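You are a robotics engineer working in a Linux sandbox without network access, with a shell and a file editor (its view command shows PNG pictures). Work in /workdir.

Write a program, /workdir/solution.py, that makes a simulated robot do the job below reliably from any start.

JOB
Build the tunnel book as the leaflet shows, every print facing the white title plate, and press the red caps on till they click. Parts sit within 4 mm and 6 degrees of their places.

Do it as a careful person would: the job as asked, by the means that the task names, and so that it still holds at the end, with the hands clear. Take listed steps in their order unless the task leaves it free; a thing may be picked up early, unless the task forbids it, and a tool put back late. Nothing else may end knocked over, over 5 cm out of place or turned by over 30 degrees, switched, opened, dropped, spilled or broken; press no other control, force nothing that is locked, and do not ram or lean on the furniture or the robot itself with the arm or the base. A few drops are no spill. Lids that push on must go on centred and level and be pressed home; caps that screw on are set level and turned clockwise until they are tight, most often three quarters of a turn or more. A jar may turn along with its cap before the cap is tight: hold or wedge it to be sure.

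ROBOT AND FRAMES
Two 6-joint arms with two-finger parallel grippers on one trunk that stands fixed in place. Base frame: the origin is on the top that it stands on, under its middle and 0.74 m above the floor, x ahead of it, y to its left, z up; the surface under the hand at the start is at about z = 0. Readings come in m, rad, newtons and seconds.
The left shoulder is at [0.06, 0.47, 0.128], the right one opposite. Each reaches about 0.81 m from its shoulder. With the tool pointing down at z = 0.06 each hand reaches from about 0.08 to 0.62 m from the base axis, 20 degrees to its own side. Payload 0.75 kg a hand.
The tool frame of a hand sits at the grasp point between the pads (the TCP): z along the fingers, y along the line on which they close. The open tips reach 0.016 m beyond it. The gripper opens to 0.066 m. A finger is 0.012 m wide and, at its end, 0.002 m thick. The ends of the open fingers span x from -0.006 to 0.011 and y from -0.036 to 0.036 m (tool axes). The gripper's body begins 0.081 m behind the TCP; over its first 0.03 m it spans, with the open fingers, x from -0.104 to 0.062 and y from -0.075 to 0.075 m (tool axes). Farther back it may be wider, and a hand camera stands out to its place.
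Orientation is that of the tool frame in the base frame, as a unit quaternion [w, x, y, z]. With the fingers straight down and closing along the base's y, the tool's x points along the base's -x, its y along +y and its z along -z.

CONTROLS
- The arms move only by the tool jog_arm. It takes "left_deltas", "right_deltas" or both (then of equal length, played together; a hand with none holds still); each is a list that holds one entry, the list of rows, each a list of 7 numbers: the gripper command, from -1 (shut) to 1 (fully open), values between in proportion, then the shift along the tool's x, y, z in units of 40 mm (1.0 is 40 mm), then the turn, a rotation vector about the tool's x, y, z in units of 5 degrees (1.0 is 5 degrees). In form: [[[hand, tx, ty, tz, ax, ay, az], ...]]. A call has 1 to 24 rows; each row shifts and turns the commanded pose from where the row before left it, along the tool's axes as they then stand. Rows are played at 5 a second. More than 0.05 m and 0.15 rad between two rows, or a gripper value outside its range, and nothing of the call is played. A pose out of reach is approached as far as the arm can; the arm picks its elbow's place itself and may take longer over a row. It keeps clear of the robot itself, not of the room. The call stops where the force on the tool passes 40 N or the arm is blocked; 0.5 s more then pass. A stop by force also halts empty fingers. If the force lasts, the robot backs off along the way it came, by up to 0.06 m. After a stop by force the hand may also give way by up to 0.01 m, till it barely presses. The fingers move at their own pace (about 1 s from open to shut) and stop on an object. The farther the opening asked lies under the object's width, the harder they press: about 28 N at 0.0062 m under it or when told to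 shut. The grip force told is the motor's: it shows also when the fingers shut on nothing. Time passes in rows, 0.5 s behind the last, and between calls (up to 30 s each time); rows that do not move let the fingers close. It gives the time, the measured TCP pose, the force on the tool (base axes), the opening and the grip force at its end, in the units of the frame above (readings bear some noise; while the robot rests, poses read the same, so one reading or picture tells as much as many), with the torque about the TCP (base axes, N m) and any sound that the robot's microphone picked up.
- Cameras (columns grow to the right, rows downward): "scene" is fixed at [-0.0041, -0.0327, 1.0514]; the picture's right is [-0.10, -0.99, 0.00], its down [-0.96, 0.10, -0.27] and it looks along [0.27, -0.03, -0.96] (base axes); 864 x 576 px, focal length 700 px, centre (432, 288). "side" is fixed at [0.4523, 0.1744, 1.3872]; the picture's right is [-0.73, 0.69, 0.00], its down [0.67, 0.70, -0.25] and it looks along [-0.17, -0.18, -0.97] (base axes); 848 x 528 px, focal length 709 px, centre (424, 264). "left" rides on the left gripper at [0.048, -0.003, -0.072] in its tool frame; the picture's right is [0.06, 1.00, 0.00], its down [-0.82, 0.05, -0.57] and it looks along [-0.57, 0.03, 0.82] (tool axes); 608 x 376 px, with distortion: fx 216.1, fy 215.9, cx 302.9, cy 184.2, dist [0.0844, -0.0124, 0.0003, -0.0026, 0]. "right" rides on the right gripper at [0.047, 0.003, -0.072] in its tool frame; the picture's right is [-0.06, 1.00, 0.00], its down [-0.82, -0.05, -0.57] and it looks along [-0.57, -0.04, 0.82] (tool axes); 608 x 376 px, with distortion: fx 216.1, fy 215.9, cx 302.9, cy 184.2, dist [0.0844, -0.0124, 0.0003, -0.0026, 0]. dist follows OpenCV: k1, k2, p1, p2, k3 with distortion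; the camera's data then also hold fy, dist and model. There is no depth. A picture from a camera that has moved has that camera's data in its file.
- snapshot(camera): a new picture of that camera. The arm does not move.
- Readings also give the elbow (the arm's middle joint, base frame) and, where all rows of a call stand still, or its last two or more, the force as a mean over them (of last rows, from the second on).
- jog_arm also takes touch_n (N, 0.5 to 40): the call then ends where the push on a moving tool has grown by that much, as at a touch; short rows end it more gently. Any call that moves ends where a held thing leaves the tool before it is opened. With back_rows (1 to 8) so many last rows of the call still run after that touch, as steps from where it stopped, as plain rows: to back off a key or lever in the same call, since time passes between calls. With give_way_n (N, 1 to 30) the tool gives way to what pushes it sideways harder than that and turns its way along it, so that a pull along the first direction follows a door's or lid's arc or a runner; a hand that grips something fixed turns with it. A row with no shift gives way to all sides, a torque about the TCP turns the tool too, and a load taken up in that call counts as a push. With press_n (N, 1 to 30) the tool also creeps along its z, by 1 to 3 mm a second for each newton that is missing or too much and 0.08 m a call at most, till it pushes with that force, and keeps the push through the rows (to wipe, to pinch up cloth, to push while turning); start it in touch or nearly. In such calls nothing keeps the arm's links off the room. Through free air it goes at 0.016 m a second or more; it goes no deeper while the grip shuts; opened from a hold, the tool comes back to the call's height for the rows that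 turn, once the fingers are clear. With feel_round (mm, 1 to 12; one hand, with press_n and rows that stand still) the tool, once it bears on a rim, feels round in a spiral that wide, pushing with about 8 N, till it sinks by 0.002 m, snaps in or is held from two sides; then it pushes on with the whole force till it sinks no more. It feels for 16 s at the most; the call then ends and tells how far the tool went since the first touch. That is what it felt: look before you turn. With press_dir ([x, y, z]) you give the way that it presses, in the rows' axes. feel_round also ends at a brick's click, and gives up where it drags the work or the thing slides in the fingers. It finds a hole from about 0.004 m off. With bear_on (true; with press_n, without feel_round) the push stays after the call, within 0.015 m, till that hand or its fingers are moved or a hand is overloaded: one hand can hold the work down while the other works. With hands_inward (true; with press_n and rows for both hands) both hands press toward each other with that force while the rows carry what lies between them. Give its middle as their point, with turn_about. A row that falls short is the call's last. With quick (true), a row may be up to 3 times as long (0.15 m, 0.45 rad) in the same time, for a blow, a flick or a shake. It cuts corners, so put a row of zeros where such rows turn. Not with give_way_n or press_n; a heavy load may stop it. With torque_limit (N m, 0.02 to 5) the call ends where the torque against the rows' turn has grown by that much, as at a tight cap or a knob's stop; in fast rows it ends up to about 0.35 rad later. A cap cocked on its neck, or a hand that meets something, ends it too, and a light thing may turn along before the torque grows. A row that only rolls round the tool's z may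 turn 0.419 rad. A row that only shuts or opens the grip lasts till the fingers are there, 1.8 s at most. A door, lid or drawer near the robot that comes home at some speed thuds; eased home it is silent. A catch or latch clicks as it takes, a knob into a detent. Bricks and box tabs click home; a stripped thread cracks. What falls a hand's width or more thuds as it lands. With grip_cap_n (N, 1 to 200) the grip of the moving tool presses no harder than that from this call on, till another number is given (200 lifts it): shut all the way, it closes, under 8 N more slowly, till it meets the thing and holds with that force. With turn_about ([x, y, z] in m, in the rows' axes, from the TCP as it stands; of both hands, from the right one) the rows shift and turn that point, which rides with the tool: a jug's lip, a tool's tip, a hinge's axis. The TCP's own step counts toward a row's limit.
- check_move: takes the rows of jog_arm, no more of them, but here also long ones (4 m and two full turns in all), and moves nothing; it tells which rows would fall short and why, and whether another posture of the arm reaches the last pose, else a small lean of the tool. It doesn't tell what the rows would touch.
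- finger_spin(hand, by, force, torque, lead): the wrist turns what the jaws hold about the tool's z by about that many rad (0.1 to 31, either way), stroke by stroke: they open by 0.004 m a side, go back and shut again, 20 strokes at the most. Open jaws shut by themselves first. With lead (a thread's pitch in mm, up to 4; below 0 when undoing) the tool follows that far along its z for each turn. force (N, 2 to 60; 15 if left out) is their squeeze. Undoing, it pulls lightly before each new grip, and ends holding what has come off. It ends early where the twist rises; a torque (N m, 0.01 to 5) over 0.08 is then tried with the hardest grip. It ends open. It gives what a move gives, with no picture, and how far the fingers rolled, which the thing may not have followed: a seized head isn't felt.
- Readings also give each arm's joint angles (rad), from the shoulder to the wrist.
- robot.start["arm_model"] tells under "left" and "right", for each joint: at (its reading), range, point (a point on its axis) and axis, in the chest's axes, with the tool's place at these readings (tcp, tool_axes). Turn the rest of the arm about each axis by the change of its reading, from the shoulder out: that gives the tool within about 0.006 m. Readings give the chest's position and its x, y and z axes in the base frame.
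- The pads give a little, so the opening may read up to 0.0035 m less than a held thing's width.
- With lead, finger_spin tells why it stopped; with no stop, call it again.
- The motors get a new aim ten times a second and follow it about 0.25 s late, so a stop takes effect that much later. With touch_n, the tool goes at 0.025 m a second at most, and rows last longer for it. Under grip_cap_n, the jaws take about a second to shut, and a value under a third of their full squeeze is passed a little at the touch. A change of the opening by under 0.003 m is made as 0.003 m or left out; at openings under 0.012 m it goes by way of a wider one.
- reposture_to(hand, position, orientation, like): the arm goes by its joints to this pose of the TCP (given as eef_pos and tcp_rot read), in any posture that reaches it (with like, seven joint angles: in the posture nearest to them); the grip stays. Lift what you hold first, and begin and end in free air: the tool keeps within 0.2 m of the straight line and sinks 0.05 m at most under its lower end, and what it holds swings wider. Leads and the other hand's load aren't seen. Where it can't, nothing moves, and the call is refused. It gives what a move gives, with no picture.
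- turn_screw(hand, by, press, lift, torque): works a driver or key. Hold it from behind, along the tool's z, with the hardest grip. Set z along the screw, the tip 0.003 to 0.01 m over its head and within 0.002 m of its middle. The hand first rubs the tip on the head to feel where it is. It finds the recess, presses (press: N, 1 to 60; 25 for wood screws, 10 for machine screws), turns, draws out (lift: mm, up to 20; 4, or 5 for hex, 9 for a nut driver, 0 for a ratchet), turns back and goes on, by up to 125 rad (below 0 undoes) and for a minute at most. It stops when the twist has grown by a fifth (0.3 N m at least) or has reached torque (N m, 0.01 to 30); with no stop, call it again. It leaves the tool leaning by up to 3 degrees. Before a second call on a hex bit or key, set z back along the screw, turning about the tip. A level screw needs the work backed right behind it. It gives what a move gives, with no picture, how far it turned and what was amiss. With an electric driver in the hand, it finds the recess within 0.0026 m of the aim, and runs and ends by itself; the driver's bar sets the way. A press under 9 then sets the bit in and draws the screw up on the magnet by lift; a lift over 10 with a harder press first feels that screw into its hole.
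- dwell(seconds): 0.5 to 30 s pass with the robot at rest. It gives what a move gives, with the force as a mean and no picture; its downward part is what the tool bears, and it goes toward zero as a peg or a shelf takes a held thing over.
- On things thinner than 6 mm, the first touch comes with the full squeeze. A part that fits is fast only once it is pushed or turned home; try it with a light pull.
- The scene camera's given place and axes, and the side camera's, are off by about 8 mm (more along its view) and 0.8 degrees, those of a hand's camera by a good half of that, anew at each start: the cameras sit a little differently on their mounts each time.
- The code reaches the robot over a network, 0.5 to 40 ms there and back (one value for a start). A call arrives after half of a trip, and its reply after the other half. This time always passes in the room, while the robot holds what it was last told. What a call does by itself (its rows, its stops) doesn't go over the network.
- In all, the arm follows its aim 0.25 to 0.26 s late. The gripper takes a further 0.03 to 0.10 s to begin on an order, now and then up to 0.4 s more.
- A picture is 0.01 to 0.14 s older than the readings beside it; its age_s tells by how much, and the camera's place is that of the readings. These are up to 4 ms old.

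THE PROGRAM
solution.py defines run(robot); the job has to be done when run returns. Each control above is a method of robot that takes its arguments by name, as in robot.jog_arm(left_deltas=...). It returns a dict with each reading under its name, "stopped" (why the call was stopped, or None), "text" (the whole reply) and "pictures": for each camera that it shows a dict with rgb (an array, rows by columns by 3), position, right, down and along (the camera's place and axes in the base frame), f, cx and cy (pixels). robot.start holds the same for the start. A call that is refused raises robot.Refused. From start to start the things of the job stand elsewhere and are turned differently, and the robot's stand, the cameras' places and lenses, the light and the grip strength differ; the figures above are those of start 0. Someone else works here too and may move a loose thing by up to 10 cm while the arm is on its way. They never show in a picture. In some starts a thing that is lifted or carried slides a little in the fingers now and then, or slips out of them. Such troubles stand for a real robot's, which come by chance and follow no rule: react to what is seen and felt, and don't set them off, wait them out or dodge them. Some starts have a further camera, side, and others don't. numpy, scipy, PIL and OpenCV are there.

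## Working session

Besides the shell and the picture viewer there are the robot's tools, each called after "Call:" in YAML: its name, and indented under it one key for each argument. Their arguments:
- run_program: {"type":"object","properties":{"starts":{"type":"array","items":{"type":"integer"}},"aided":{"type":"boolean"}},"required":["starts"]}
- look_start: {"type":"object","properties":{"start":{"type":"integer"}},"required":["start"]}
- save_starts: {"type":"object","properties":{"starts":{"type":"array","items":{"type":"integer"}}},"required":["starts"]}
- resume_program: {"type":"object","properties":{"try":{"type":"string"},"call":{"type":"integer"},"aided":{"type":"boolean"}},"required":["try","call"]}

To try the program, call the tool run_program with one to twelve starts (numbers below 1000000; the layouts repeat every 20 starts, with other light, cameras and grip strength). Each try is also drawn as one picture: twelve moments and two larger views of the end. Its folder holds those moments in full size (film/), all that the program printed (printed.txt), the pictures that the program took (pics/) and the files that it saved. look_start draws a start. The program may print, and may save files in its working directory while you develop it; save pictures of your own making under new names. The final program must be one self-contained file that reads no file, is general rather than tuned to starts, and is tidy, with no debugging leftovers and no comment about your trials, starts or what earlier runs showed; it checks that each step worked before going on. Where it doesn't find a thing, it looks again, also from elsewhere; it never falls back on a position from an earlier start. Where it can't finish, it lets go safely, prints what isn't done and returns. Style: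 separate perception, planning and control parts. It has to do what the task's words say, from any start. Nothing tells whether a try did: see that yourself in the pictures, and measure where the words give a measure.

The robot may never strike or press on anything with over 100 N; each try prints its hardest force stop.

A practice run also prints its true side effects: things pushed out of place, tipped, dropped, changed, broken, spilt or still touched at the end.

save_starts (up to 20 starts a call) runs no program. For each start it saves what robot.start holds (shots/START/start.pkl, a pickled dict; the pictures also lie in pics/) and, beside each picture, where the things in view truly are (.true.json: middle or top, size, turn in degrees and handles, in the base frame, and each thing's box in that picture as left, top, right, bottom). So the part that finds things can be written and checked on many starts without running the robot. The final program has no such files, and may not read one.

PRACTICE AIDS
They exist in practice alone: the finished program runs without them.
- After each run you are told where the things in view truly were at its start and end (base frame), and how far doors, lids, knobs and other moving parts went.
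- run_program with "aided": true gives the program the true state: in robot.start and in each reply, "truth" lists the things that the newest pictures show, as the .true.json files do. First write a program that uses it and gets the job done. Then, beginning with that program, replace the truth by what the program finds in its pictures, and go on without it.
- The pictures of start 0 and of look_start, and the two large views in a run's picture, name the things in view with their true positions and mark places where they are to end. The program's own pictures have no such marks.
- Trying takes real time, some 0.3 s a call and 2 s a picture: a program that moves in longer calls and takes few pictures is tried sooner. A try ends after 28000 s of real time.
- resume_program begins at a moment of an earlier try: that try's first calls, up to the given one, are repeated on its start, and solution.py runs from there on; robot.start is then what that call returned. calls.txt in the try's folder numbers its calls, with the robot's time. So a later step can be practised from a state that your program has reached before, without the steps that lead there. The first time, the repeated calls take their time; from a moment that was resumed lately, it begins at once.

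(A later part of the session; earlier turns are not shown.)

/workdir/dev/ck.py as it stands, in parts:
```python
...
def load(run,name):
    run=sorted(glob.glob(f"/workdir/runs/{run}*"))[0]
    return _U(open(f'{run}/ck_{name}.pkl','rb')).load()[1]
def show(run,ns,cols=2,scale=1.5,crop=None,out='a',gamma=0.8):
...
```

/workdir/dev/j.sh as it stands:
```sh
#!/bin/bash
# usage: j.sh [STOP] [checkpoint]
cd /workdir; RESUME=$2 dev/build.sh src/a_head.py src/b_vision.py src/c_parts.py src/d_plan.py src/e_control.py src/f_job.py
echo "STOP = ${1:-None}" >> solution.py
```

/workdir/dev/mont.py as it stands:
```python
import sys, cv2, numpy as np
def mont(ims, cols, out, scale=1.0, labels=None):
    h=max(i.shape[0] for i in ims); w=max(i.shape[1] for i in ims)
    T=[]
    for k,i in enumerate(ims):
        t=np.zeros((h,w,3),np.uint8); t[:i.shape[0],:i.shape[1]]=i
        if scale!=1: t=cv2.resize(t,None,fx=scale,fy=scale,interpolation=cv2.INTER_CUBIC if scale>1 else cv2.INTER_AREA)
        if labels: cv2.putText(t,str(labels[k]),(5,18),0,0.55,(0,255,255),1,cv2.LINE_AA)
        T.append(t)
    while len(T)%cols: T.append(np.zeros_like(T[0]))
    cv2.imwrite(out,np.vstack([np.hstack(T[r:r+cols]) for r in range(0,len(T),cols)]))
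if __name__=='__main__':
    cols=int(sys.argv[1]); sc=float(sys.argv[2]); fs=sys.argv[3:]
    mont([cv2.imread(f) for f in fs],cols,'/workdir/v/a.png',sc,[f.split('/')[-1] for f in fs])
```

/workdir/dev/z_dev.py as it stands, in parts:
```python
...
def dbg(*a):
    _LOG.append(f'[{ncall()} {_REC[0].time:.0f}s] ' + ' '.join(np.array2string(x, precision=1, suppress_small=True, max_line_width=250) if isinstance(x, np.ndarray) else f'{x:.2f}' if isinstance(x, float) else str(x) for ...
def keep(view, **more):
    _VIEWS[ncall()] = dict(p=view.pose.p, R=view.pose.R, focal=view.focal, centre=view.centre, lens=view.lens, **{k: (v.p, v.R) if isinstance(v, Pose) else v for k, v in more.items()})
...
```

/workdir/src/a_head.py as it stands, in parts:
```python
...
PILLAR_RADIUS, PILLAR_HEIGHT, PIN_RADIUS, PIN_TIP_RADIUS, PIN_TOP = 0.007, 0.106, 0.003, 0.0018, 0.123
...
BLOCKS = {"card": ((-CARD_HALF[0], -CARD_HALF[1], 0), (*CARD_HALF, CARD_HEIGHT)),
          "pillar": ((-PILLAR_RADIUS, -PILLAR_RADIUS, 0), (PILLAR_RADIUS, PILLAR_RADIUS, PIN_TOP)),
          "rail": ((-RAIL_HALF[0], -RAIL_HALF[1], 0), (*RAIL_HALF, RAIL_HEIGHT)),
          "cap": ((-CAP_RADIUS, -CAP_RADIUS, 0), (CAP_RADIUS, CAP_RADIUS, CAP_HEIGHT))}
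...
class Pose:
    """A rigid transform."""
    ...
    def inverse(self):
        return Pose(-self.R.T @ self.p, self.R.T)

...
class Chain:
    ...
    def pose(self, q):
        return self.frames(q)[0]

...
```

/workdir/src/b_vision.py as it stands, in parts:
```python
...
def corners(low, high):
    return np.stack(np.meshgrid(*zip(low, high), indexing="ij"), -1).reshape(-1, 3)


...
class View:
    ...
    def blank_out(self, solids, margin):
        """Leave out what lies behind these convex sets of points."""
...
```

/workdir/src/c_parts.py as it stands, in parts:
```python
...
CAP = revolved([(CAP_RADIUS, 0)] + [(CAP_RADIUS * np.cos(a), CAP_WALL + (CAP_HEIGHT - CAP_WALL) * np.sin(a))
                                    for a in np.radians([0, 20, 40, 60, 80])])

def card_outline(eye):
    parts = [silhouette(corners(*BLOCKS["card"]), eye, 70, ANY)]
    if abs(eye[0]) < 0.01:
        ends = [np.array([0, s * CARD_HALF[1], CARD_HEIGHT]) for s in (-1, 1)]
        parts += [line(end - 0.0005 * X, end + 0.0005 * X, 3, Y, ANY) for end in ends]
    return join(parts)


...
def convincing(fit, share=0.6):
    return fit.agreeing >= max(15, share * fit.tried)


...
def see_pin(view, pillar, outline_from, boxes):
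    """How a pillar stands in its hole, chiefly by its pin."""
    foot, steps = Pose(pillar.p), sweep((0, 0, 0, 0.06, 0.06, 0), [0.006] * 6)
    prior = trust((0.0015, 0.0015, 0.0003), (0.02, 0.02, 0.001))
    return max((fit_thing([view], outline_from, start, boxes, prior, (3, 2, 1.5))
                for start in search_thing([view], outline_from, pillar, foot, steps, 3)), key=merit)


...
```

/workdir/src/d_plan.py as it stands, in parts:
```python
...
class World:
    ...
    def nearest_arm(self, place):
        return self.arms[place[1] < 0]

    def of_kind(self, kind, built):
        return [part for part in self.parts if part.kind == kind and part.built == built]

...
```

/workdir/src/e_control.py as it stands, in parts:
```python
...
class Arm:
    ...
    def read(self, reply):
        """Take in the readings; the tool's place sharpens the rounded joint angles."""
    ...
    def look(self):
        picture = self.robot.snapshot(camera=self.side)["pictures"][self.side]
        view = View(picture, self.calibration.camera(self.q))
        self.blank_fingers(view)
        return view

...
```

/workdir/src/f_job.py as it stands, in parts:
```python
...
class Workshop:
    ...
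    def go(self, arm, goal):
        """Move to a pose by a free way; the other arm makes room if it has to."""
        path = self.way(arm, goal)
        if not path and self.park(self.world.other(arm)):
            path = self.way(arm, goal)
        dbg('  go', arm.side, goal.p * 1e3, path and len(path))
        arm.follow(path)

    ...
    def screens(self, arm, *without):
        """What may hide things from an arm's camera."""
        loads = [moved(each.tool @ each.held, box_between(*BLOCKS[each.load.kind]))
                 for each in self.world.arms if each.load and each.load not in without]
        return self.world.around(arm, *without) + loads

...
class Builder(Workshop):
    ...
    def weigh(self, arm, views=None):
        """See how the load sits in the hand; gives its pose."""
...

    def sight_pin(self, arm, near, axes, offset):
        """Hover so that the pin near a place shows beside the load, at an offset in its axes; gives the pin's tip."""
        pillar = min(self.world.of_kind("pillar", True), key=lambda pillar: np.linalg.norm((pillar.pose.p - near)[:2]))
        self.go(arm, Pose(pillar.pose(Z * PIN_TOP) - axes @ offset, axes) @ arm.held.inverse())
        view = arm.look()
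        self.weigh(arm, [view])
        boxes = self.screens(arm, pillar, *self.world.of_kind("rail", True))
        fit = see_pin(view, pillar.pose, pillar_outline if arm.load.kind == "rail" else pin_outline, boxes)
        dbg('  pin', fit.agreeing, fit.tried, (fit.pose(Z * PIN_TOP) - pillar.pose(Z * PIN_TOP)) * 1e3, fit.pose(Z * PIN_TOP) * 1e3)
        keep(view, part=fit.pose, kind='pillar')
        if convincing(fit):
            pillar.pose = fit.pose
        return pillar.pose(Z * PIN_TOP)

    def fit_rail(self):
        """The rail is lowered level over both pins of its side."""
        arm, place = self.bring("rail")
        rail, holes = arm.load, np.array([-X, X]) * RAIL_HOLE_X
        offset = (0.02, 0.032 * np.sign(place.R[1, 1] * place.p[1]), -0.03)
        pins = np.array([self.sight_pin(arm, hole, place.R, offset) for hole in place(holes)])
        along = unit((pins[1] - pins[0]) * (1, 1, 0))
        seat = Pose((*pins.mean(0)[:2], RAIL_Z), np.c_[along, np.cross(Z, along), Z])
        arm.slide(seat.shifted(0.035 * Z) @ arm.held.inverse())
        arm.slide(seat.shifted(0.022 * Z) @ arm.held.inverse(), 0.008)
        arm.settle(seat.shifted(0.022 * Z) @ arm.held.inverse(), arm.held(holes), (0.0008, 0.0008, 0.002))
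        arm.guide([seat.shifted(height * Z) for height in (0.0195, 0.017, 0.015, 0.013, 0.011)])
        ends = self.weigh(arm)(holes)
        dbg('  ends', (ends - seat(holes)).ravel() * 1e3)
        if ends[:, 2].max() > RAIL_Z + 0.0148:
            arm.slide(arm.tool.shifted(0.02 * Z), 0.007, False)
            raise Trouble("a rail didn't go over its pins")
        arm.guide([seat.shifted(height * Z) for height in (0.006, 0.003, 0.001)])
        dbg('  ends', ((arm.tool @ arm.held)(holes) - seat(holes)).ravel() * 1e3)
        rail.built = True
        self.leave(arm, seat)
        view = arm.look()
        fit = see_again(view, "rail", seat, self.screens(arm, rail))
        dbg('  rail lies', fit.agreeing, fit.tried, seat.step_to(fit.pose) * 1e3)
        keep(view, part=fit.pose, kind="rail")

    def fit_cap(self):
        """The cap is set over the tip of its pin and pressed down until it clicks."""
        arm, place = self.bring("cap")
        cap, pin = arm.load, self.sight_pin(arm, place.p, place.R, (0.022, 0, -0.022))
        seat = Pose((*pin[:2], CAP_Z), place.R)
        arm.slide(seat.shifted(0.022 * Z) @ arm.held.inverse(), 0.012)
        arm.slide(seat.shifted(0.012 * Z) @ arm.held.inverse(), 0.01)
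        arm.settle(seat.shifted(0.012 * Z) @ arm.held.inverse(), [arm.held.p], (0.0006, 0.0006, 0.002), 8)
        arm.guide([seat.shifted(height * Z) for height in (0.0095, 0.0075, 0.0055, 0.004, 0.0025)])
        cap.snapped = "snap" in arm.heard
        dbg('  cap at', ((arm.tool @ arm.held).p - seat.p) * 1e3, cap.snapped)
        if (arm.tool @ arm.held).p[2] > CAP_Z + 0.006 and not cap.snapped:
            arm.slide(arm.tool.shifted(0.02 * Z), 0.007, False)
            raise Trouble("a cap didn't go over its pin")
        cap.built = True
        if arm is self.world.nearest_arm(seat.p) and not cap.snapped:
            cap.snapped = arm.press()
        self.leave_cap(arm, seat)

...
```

```bash
cd /workdir && sed -i 's/return self.arms\[place\[1\] < 0\]/return self.arms[int(place[1] < 0)]/' src/d_plan.py && cat dev/t_low.py && cat dev/ck.py && cat dev/last.sh && dev/j.sh None runs/026_start1/ck_19.pkl && time python3 dev/t_low.py
```

```text
exec(open('/workdir/dev/ck.py').read())
B=load('026','19'); W=B.world
base={a:a.calibration.values.copy() for a in W.arms}
cap=W.of_kind('cap',False)[0]
for dx,dy in ((0,0),(0,-0.1),(-0.05,0),(-0.05,-0.05)):
    for a in W.arms: a.calibration.values=base[a]+np.r_[dx,dy,np.zeros(18)]
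    m=Mover(W,cap)
    for seat in B.seats('cap'):
        arm=W.nearest_arm(seat.p); r=[]
        for g in FITTING_GRASPS['cap']:
            e,p=m.best(arm,g,[seat@s for s in SPINS['cap']]); q=arm.calibration.solve(p@g) if e else None
            r.append('%.2f az%4.0f q3 %.2f'%(e,np.degrees(np.arctan2(p.R[1,0],p.R[0,0])),q[2]) if e else '-')
        print(dx,dy,seat.p[:2],r)
exec(open('/workdir/dev/lib.py').read())
for _f in ('e_control','f_job'):
    exec(compile(open(f'/workdir/src/{_f}.py').read(), _f, 'exec'))
def dbg(*a): print(*a)
def keep(*a,**k): pass
class _U(pickle.Unpickler):
    def persistent_load(s,k): return None if k=='robot' else globals()[k[6:]]
def load(run,name):
    run=sorted(glob.glob(f"/workdir/runs/{run}*"))[0]
    return _U(open(f'{run}/ck_{name}.pkl','rb')).load()[1]
def show(run,ns,cols=2,scale=1.5,crop=None,out='a',gamma=0.8):
    ims=[]
    for n in ns:
        v=kept(run,n); c=Canvas(v,scale,crop,gamma)
        if 'part' in v.more:
            P=v.more['part']; c.dots(P(OUTLINES[v.more['kind']](P.inverse()(v.pose.p)).points),r=1 if scale>2 else 0)
        ims.append(c.im)
    mont(ims,cols,f'/workdir/v/{out}.png',1.0,ns)
cd /workdir; d=$(ls -d runs/* | tail -1); echo $d; cat $d/dbg.txt
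0 0 [0.07 0.07] ['1.00 az 140 q3 0.91', '1.00 az-140 q3 0.89', '1.00 az-140 q3 0.88', '1.00 az-140 q3 0.88']
0 0 [-0.07  0.07] ['1.00 az 120 q3 1.44', '1.00 az 120 q3 1.15', '1.00 az 100 q3 0.96', '1.00 az  60 q3 1.09']
0 0 [ 0.07 -0.07] ['0.35 az 100 q3 0.68', '1.00 az -20 q3 0.86', '1.00 az -20 q3 0.96', '1.00 az -20 q3 1.05']
0 0 [-0.07 -0.07] ['1.00 az-120 q3 1.27', '1.00 az-120 q3 0.92', '1.00 az-160 q3 0.86', '1.00 az -60 q3 0.79']
0 -0.1 [0.07 0.07] ['-', '0.34 az -40 q3 0.68', '1.00 az-100 q3 0.79', '1.00 az   0 q3 0.89']
0 -0.1 [-0.07  0.07] ['1.00 az 120 q3 0.85', '1.00 az-160 q3 0.82', '1.00 az-160 q3 0.80', '1.00 az-160 q3 0.79']
0 -0.1 [ 0.07 -0.07] ['1.00 az-140 q3 1.26', '1.00 az-140 q3 0.90', '1.00 az 180 q3 0.82', '1.00 az -80 q3 0.80']
0 -0.1 [-0.07 -0.07] ['1.00 az-120 q3 1.70', '1.00 az-120 q3 1.47', '1.00 az-120 q3 1.32', '1.00 az-120 q3 1.17']
-0.05 0 [0.07 0.07] ['1.00 az 120 q3 1.15', '1.00 az 160 q3 0.79', '1.00 az  60 q3 0.90', '1.00 az  60 q3 0.80']
-0.05 0 [-0.07  0.07] ['1.00 az 120 q3 1.54', '1.00 az 120 q3 1.27', '1.00 az 120 q3 1.09', '1.00 az 160 q3 1.14']
-0.05 0 [ 0.07 -0.07] ['1.00 az-120 q3 0.97', '1.00 az 160 q3 0.85', '1.00 az -40 q3 0.89', '1.00 az -40 q3 0.87']
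-0.05 0 [-0.07 -0.07] ['1.00 az-100 q3 1.38', '1.00 az-100 q3 1.06', '1.00 az -80 q3 0.90', '1.00 az -60 q3 0.89']
-0.05 -0.05 [0.07 0.07] ['1.00 az 120 q3 0.83', '1.00 az-140 q3 0.88', '1.00 az-140 q3 0.91', '1.00 az-140 q3 0.94']
-0.05 -0.05 [-0.07  0.07] ['1.00 az 100 q3 1.30', '1.00 az 100 q3 0.96', '1.00 az  60 q3 0.93', '1.00 az  40 q3 1.05']
-0.05 -0.05 [ 0.07 -0.07] ['1.00 az-120 q3 1.24', '1.00 az-120 q3 0.87', '1.00 az -80 q3 0.82', '1.00 az -60 q3 0.94']
-0.05 -0.05 [-0.07 -0.07] ['1.00 az-120 q3 1.60', '1.00 az-120 q3 1.35', '1.00 az-120 q3 1.18', '1.00 az-140 q3 1.09']
real	0m6.232s
user	0m5.779s
sys	0m0.167s
```

Call:
resume_program:
  try: "runs/026_start1"
  call: 466
  aided: true

```text
start 1: the program ran to its end; ended at 878 s after 141 calls; force stops 0; side effects: none; picture: runs/027_start1/film.png
truly, at the start (base frame, m): black scene card middle [0.325, 0.25, 0.071], turned -90.0 degrees; green scene card middle [0.445, 0.25, 0.071], turned -90.0 degrees; teal scene card middle [0.245, 0.25, 0.071], turned -90.0 degrees; blue scene card middle [0.365, 0.25, 0.071], turned -90.0 degrees; purple scene card middle [0.285, 0.25, 0.071], turned -90.0 degrees; orange scene card middle [0.405, 0.25, 0.071], turned -90.0 degrees; pillar middle [0.255, -0.13, 0.08], turned 90.0 degrees; pillar middle [0.315, -0.13, 0.08], turned 90.0 degrees; pillar middle [0.375, -0.13, 0.08], turned 90.0 degrees; pillar middle [0.435, -0.13, 0.08], turned 90.0 degrees; top rail middle [0.345, -0.253, 0.023], turned -105.0 degrees; top rail middle [0.418, -0.335, 0.023], turned 98.0 degrees; red end cap middle [0.166, -0.232, 0.009], turned 78.0 degrees; red end cap middle [0.315, -0.192, 0.027], turned 90.0 degrees; red end cap middle [0.479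, -0.182, 0.027], turned -34.0 degrees; red end cap middle [0.479, -0.038, 0.027], turned -51.0 degrees
truly, at the end (base frame, m): black scene card middle [0.279, 0.019, 0.077], turned -90.0 degrees; green scene card middle [0.303, 0.019, 0.077], turned -90.0 degrees; teal scene card middle [0.325, 0.02, 0.077], turned -90.0 degrees; blue scene card middle [0.345, 0.019, 0.077], turned -90.0 degrees; purple scene card middle [0.369, 0.019, 0.077], turned -90.0 degrees; orange scene card middle [0.391, 0.019, 0.077], turned -90.0 degrees; pillar middle [0.263, -0.049, 0.086], turned 91.0 degrees; pillar middle [0.406, 0.088, 0.086], turned 123.0 degrees; pillar middle [0.262, 0.088, 0.086], turned 34.0 degrees; pillar middle [0.406, -0.048, 0.086], turned 148.0 degrees; top rail middle [0.335, 0.088, 0.135], turned -90.0 degrees; top rail middle [0.334, -0.048, 0.135], turned -90.0 degrees; red end cap middle [0.406, -0.048, 0.148], turned 178.0 degrees; red end cap middle [0.262, 0.087, 0.148], turned -90.0 degrees; red end cap middle [0.406, 0.088, 0.148], turned -55.0 degrees; red end cap middle [0.263, -0.049, 0.148], turned -152.0 degrees
```

```bash
cd /workdir && dev/last.sh | grep -vE ' go |gripped' | cut -c1-170
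```

```text
runs/027_start1
[466 0s] STEP 19 cap 1 0
[466 0s] allot cap [85. 85. 85. 85. 85. 85. 85. 85. 85. 85. 85. 85. 85. 85. 85. 85.]
[471 696s]   before cap 48 48 [-0.1 -0.2 -0.5 -0.4 -0.3  0.2]
[473 697s]     settled 1 [ 0.2 -0.9  0.3]
[474 699s]     settled 0 [ 0.2 -0.5 -0.6]
[479 706s]   in hand 31 31 [ 0.   0.1  1.  12.8 -3.4 -0.4] at [ 65.8  46.3 175.2]
[479 706s]   pin 0 0 [-7.4 -5.9 -0.5] [ 63.7  62.4 146.6]
[485 712s]     settled 4 [ 0.3 -0.5  0.2]
[486 713s]   cap at [0.9 2.1 8.6] False
[487 714s] CHECKPOINT t487 487
[487 714s] STEP 19 cap 1 1
[489 716s]   in hand 31 31 [ 0.   0.2 -0.  16.7 -4.9 -1.4] at [ 67.7  48.4 159.5]
[489 716s]   pin 27 30 [-0.3  0.4  0.1] [ 70.8  68.6 147.1]
[499 725s]     settled 7 [ 0.4  0.2 -0.3]
[500 726s]   cap at [-0.8  0.8  3. ] False
[503 729s]   cap sits 48 48 [-0.4 -0.5  0.9  0.4  0.1  0.1] False
[503 729s] CHECKPOINT 20 503
[503 729s] STEP 20 cap 2 0
[503 729s] allot cap [85. 85. 85. 85. 85. 85. 85. 85. 85.]
[506 738s]   before cap 48 48 [-0.2  0.2 -0.5 -0.4 -1.5 -0.2]
[507 739s]     settled 0 [-0.1  1.3  1.3]
[508 740s]     settled 0 [-0.5 -0.7 -0.4]
[515 756s]   in hand 30 30 [-0.1 -0.1  0.8 -4.6 10.9 -0.4] at [-92.7  58.3 170.5]
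[515 756s]   pin 30 30 [-0.6  1.1  0. ] [-73.3  67.8 147.2]
[522 763s]     settled 5 [-0.5  0.3  0.6]
[523 764s]   cap at [-0.2 -0.7  2.3] False
[526 767s]   cap sits 48 48 [-0.  -0.7  0.8  0.1  0.1  0.3] False
[526 767s] CHECKPOINT 21 526
[526 767s] STEP 21 cap 3 0
[526 767s] allot cap [85. 85. 85. 85.]
[529 774s]   before cap 44 48 [-0.3  0.3 -0.3  1.8 -1.6 -0.9]
[531 776s]     settled 1 [-0.3 -1.2 -0.8]
[532 777s]     settled 0 [-0.1 -0.9 -0.9]
[537 785s]   in hand 21 30 [ -0.1  -0.1   0.7 -14.6 -41.1   0.1] at [ 48.4 -64.3 173.7]
[537 785s]   pin 29 30 [ 0.1  0.6 -0. ] [ 71.  -68.3 146.9]
[541 789s]     settled 2 [ 0.1 -0.4 -0.7]
[542 791s]   cap at [-0.8 -0.2  3. ] False
[543 792s]   push 2.50 [-0.6 -1.2 -1.3] [ 9.7 14.5 16.5] [ -1.2  -7.8  17.6   2.4 -10.    2. ] False
[544 793s]   push 5.00 [-3.3 -0.8 -0.8] [ -8.8 -15.4   1.9] [ 0.6 -7.  13.3 10.2  0.3  2. ] False
[545 794s]   push 7.50 [-2.9  0.2 -1.1] [ -9.4 -14.4   3.9] [ 0.8 -3.9  9.1 10.4 -0.9 -1. ] False
[546 795s]   push 10.00 [-2.4  0.9 -1.6] [ -7.9 -12.4   8.1] [ 0.8  3.1 -1.8 10.3  5.2 -1. ] False
[547 796s]   push 12.50 [-1.9  1.2 -2.8] [-0.3 -1.4 15.9] [ 0.7  7.2 -5.   9.3  6.  -1. ] True
[551 799s]   cap sits 48 48 [-1.   0.2  0.8 -2.4 -2.2 -1.1] True
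[551 799s] CHECKPOINT 22 551
[551 799s] STEP 22 cap 4 0
[551 799s] allot cap [85.]
[553 805s]   before cap 47 48 [-0.  -0.1 -0.1 -1.7 -1.2 -0.4]
[554 806s]     settled 0 [ 0.1 -0.3  1.2]
[555 807s]     settled 0 [0.2 0.3 0.3]
[560 815s]   in hand 25 28 [ -0.    0.3  -0.2 -10.7   4.1  -0.1] at [-62.6 -50.7 172.2]
[560 815s]   pin 27 30 [ 0.7  0.9 -0. ] [-72.6 -68.8 146.9]
[563 818s]     settled 1 [ 0.5 -0.1 -0. ]
[564 819s]   cap at [-0.5 -0.2  3.5] False
[565 820s]   push 2.50 [-0.6 -1.6 -1.5] [-3.8 -7.9  2.5] [-0.3 -0.2  5.4 -0.1  2.4 -2. ] False
[566 821s]   push 5.00 [-0.4 -1.3 -1.7] [-4.3 -9.6  6.7] [-0.5  0.2  5.5  0.2  0.3 -2. ] False
[567 822s]   push 7.50 [-0.2 -1.  -1.9] [-2.7 -4.8 13.5] [-0.5  0.3  5.9  0.2 -1.4 -2. ] False
[568 823s]   push 10.00 [-0.1 -0.8 -3.2] [-3.7 -5.9 13.8] [-0.5  3.4  5.3  0.2 -1.4 -2. ] True
[572 827s]   cap sits 48 48 [ 0.1 -0.1  0.7 -3.8  0.6 -0.5] True
[572 827s] CHECKPOINT 23 572
[572 827s] STEP 23 pressing the caps 0
[578 844s]   before cap 47 48 [ 0.4 -0.5  1.8  3.9  3.2 -0.1]
[579 845s]     settled 0 [ 0.3  0.1 -0.2]
[583 848s]     settled 2 [ 0.5  0.3 -1.4]
[585 850s]   push 2.50 [-0.6  0.3 -0.9] [ 6.6 -6.3  9.8] [ 0.7 -0.1  3.3 -0.5  0.3  0. ] False
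[586 851s]   push 5.00 [-2.   0.9 -0.9] [-13.3  14.7   2.2] [ 0.8 -0.1  3.2  2.5  7.3  0. ] False
[587 852s]   push 7.50 [-0.4 -1.2 -1.1] [ 1.3 -1.6 17.2] [ 1.1  0.2  3.3  2.6 -5.8  0. ] False
[588 853s]   push 10.00 [-0.5 -0.7 -2.4] [-7.6  8.9 12.7] [ 0.7  2.7  3.3  2.5 -3.5  0. ] True
[592 856s]   cap sits 47 48 [-0.1  0.2  0.1  1.   0.1  0.2] True
[594 860s]   before cap 48 48 [ 1.1 -1.   1.6  3.7  2.7  0.5]
[596 861s]     settled 1 [-1.4 -0.8  0.6]
[597 863s]     settled 0 [-0.1  0.3  0. ]
[599 865s]   push 2.50 [-0.3 -0.5 -0.4] [ 3.6 -6.9 13.4] [-0.5  0.3  0.8  3.8 -2.3  0. ] False
[600 866s]   push 5.00 [ 0.2 -0.1 -0.5] [ 3.4 -4.8 17.6] [-0.2  0.3  1.1 -0.1 -2.1  0. ] False
[601 867s]   push 7.50 [-0.7  0.1 -1.5] [ 0.8 -0.6 17. ] [-0.4  1.8  2.5  3.8 -0.8  0. ] True
[605 870s]   cap sits 47 48 [-0.2  0.7  0.  -0.3  1.4  0.3] True
[605 870s] CHECKPOINT 24 605
```

View /workdir/runs/027_start1/film.png

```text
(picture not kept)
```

```bash
cd /workdir && python3 -c "
exec(open('/workdir/dev/ck.py').read())
show('027',[479,489,515,537],2,1.0,None)
"; cat dev/lib.py | head -70
```

```text
import pickle, json, sys, os, glob, time
sys.path.insert(0,'/workdir/dev')
from mont import mont
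for _f in ('a_head','b_vision','c_parts','d_plan'):
    exec(compile(open(f'/workdir/src/{_f}.py').read(), _f, 'exec'))
np.set_printoptions(precision=2, suppress=True, linewidth=200)
def load_pic(path):
    d=json.load(open(path.replace('.png','.json'))); d['rgb']=cv2.imread(path)[...,::-1].copy(); return d
def pic_pose(d):
    return Pose(d['position'], nearest_rotation(np.array([d['right'],d['down'],d['along']]).T))
class Canvas:
    def __init__(s, view, scale=2, crop=None, gamma=1.0):
        s.v=view; s.k=scale; h,w=view.rgb.shape[:2]; s.c=crop or (0,0,w,h)
        x0,y0,x1,y1=s.c
        im=view.rgb[y0:y1,x0:x1,::-1]
        if gamma!=1: im=(255*(im/255.)**gamma).astype(np.uint8)
        s.im=cv2.resize(im,None,fx=scale,fy=scale,interpolation=cv2.INTER_CUBIC)
    def px(s,p): return (np.asarray(p)-s.c[:2]+0.5)*s.k-0.5
    def dots(s,P,col=(0,255,0),r=1,pix=False):
        for u in s.px(P if pix else s.v.project(P)): 
            if np.abs(u).max()<1e4: cv2.circle(s.im,tuple(int(round(x)) for x in u),r,col,-1)
    def seg(s,a,b,col=(0,255,0)):
        P=s.px(s.v.project(np.linspace(a,b,8)))
        cv2.polylines(s.im,[np.clip(P,-5000,5000).round().astype(np.int32)],False,col,1,cv2.LINE_AA)
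    def corners(s,C,col=(0,255,0)):
        for i in range(8):
            for b in (1,2,4):
                if not i&b: s.seg(C[i],C[i|b],col)
    def box(s,pose,low,high,col=(0,255,0)):
        s.corners(pose(np.array([(x,y,z) for x in (low[0],high[0]) for y in (low[1],high[1]) for z in (low[2],high[2])])),col)
    def save(s,n='a'): cv2.imwrite(f'/workdir/v/{n}.png',s.im)
_V={}
def kept(run,n):
    run=sorted(glob.glob(f"/workdir/runs/{run}*"))[0]
    if run not in _V: _V[run]=pickle.load(open(run+'/views.pkl','rb'))
    d=_V[run][n]
    v=View(dict(rgb=cv2.imread(run+'/im/%04d.png'%n)[...,::-1].copy(),f=d['focal'][0],fy=d['focal'][1],cx=d['centre'][0],cy=d['centre'][1],dist=d['lens']),Pose(d['p'],d['R']))
    v.more={k:(Pose(*x) if isinstance(x,tuple) and len(x)==2 and np.shape(x[1])==(3,3) else x) for k,x in d.items()}
    return v
def ring(c,r,n=40,R=np.eye(3)):
    a=np.arange(n)*2*np.pi/n; return np.asarray(c)+np.c_[np.cos(a),np.sin(a),0*a]*r@R.T
```

View /workdir/v/a.png

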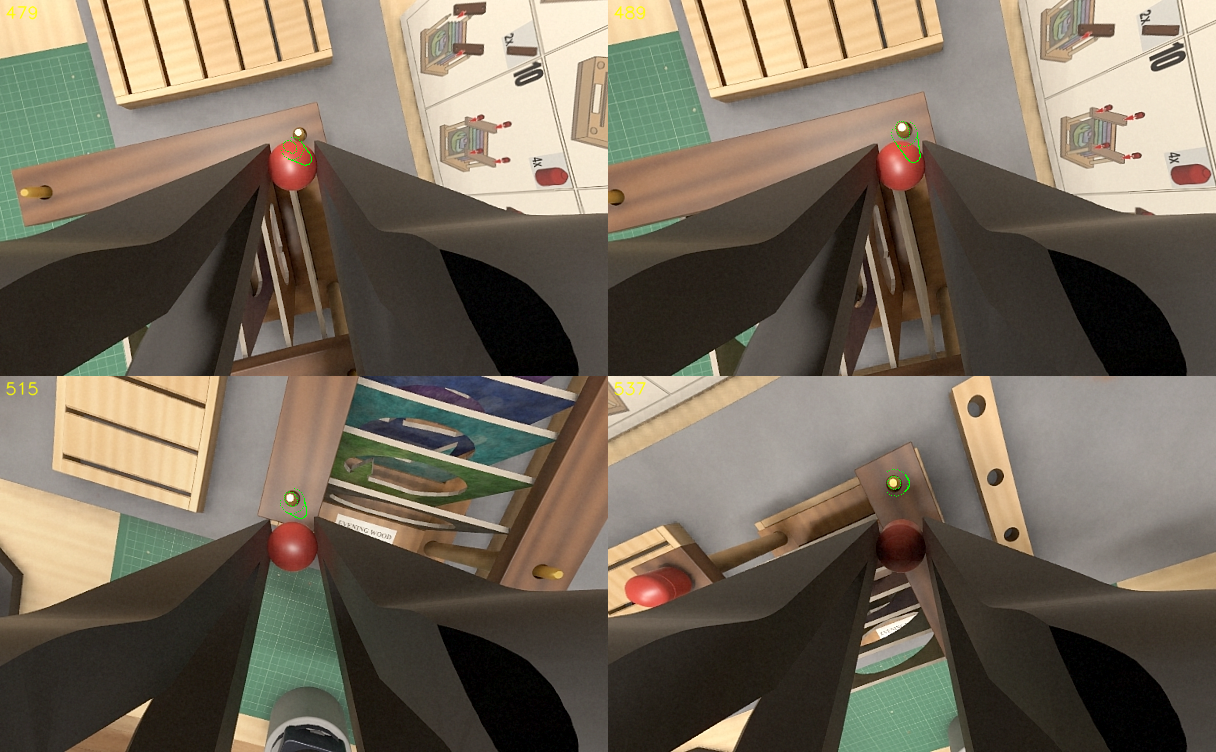

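```bash
cd /workdir && python3 - <<'E'
import re
p='src/f_job.py'; s=open(p).read()
old=s[s.index("    def sight_pin(self"):s.index("    def fit_rail(self")]
new='''    def sight_pin(self, arm, near, axes, offset):
        """Hover so that the pin near a place shows beside the load, at an offset in its axes; gives the pin's tip."""
        pillar = min(self.world.of_kind("pillar", True), key=lambda pillar: np.linalg.norm((pillar.pose.p - near)[:2]))
        for farther in (1.0, 1.25, 0.85):
            hover = Pose(pillar.pose(Z * PIN_TOP) - axes @ (np.array(offset) * (farther, farther, 1)), axes)
            self.go(arm, hover @ arm.held.inverse())
            view = arm.look()
            view.blank_out([self.weigh(arm, [view])(SOLIDS[arm.load.kind])], 2)
            boxes = self.screens(arm, pillar, arm.load, *self.world.of_kind("rail", True))
            fit = see_pin(view, pillar.pose, pillar_outline if arm.load.kind == "rail" else pin_outline, boxes)
            dbg('  pin', fit.agreeing, fit.tried, (fit.pose(Z * PIN_TOP) - pillar.pose(Z * PIN_TOP)) * 1e3, fit.pose(Z * PIN_TOP) * 1e3)
            keep(view, part=fit.pose, kind='pillar')
            if convincing(fit):
                pillar.pose = fit.pose
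                break
        return pillar.pose(Z * PIN_TOP)

'''
s=s.replace(old,new).replace("(0.022, 0, -0.022))","(0.025, 0, -0.022))")
open(p,'w').write(s)
p='src/c_parts.py'; s=open(p).read()
s=s.replace('''

def card_outline(eye):''','''SOLIDS = {"rail": corners(*BLOCKS["rail"]), "cap": CAP}


def card_outline(eye):''',1)
open(p,'w').write(s)
E
sed -n 1,14p src/c_parts.py; dev/j.sh None; cat > dev/sum.sh <<'E'
#!/bin/bash
# summary of the last N runs
cd /workdir; for d in $(ls -d runs/* | tail -${1:-1}); do echo "== $d $(grep -c STEP $d/dbg.txt) steps; last: $(grep STEP $d/dbg.txt | tail -1) | $(tail -n 3 $d/printed.txt | head -c 150 | tr '\n' ' ')"; grep -E "TROUBLE|LOST|Error|refused|felt" $d/dbg.txt | cut -c1-130 | head -${2:-8}; done
E
chmod +x dev/sum.sh; df -h /workdir | tail -1
```

```text
# --------------------------------------------------------------------------------------
# The parts' outlines, each in its own frame
# --------------------------------------------------------------------------------------

PIN = revolved([(PIN_RADIUS, PILLAR_HEIGHT), (PIN_RADIUS, PIN_TOP - 0.003), (PIN_TIP_RADIUS, PIN_TOP)])
CAP = revolved([(CAP_RADIUS, 0)] + [(CAP_RADIUS * np.cos(a), CAP_WALL + (CAP_HEIGHT - CAP_WALL) * np.sin(a))
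                                    for a in np.radians([0, 20, 40, 60, 80])])
SOLIDS = {"rail": corners(*BLOCKS["rail"]), "cap": CAP}


def card_outline(eye):
    parts = [silhouette(corners(*BLOCKS["card"]), eye, 70, ANY)]
/dev/vda        252G  2.6G   79G   4% /
```

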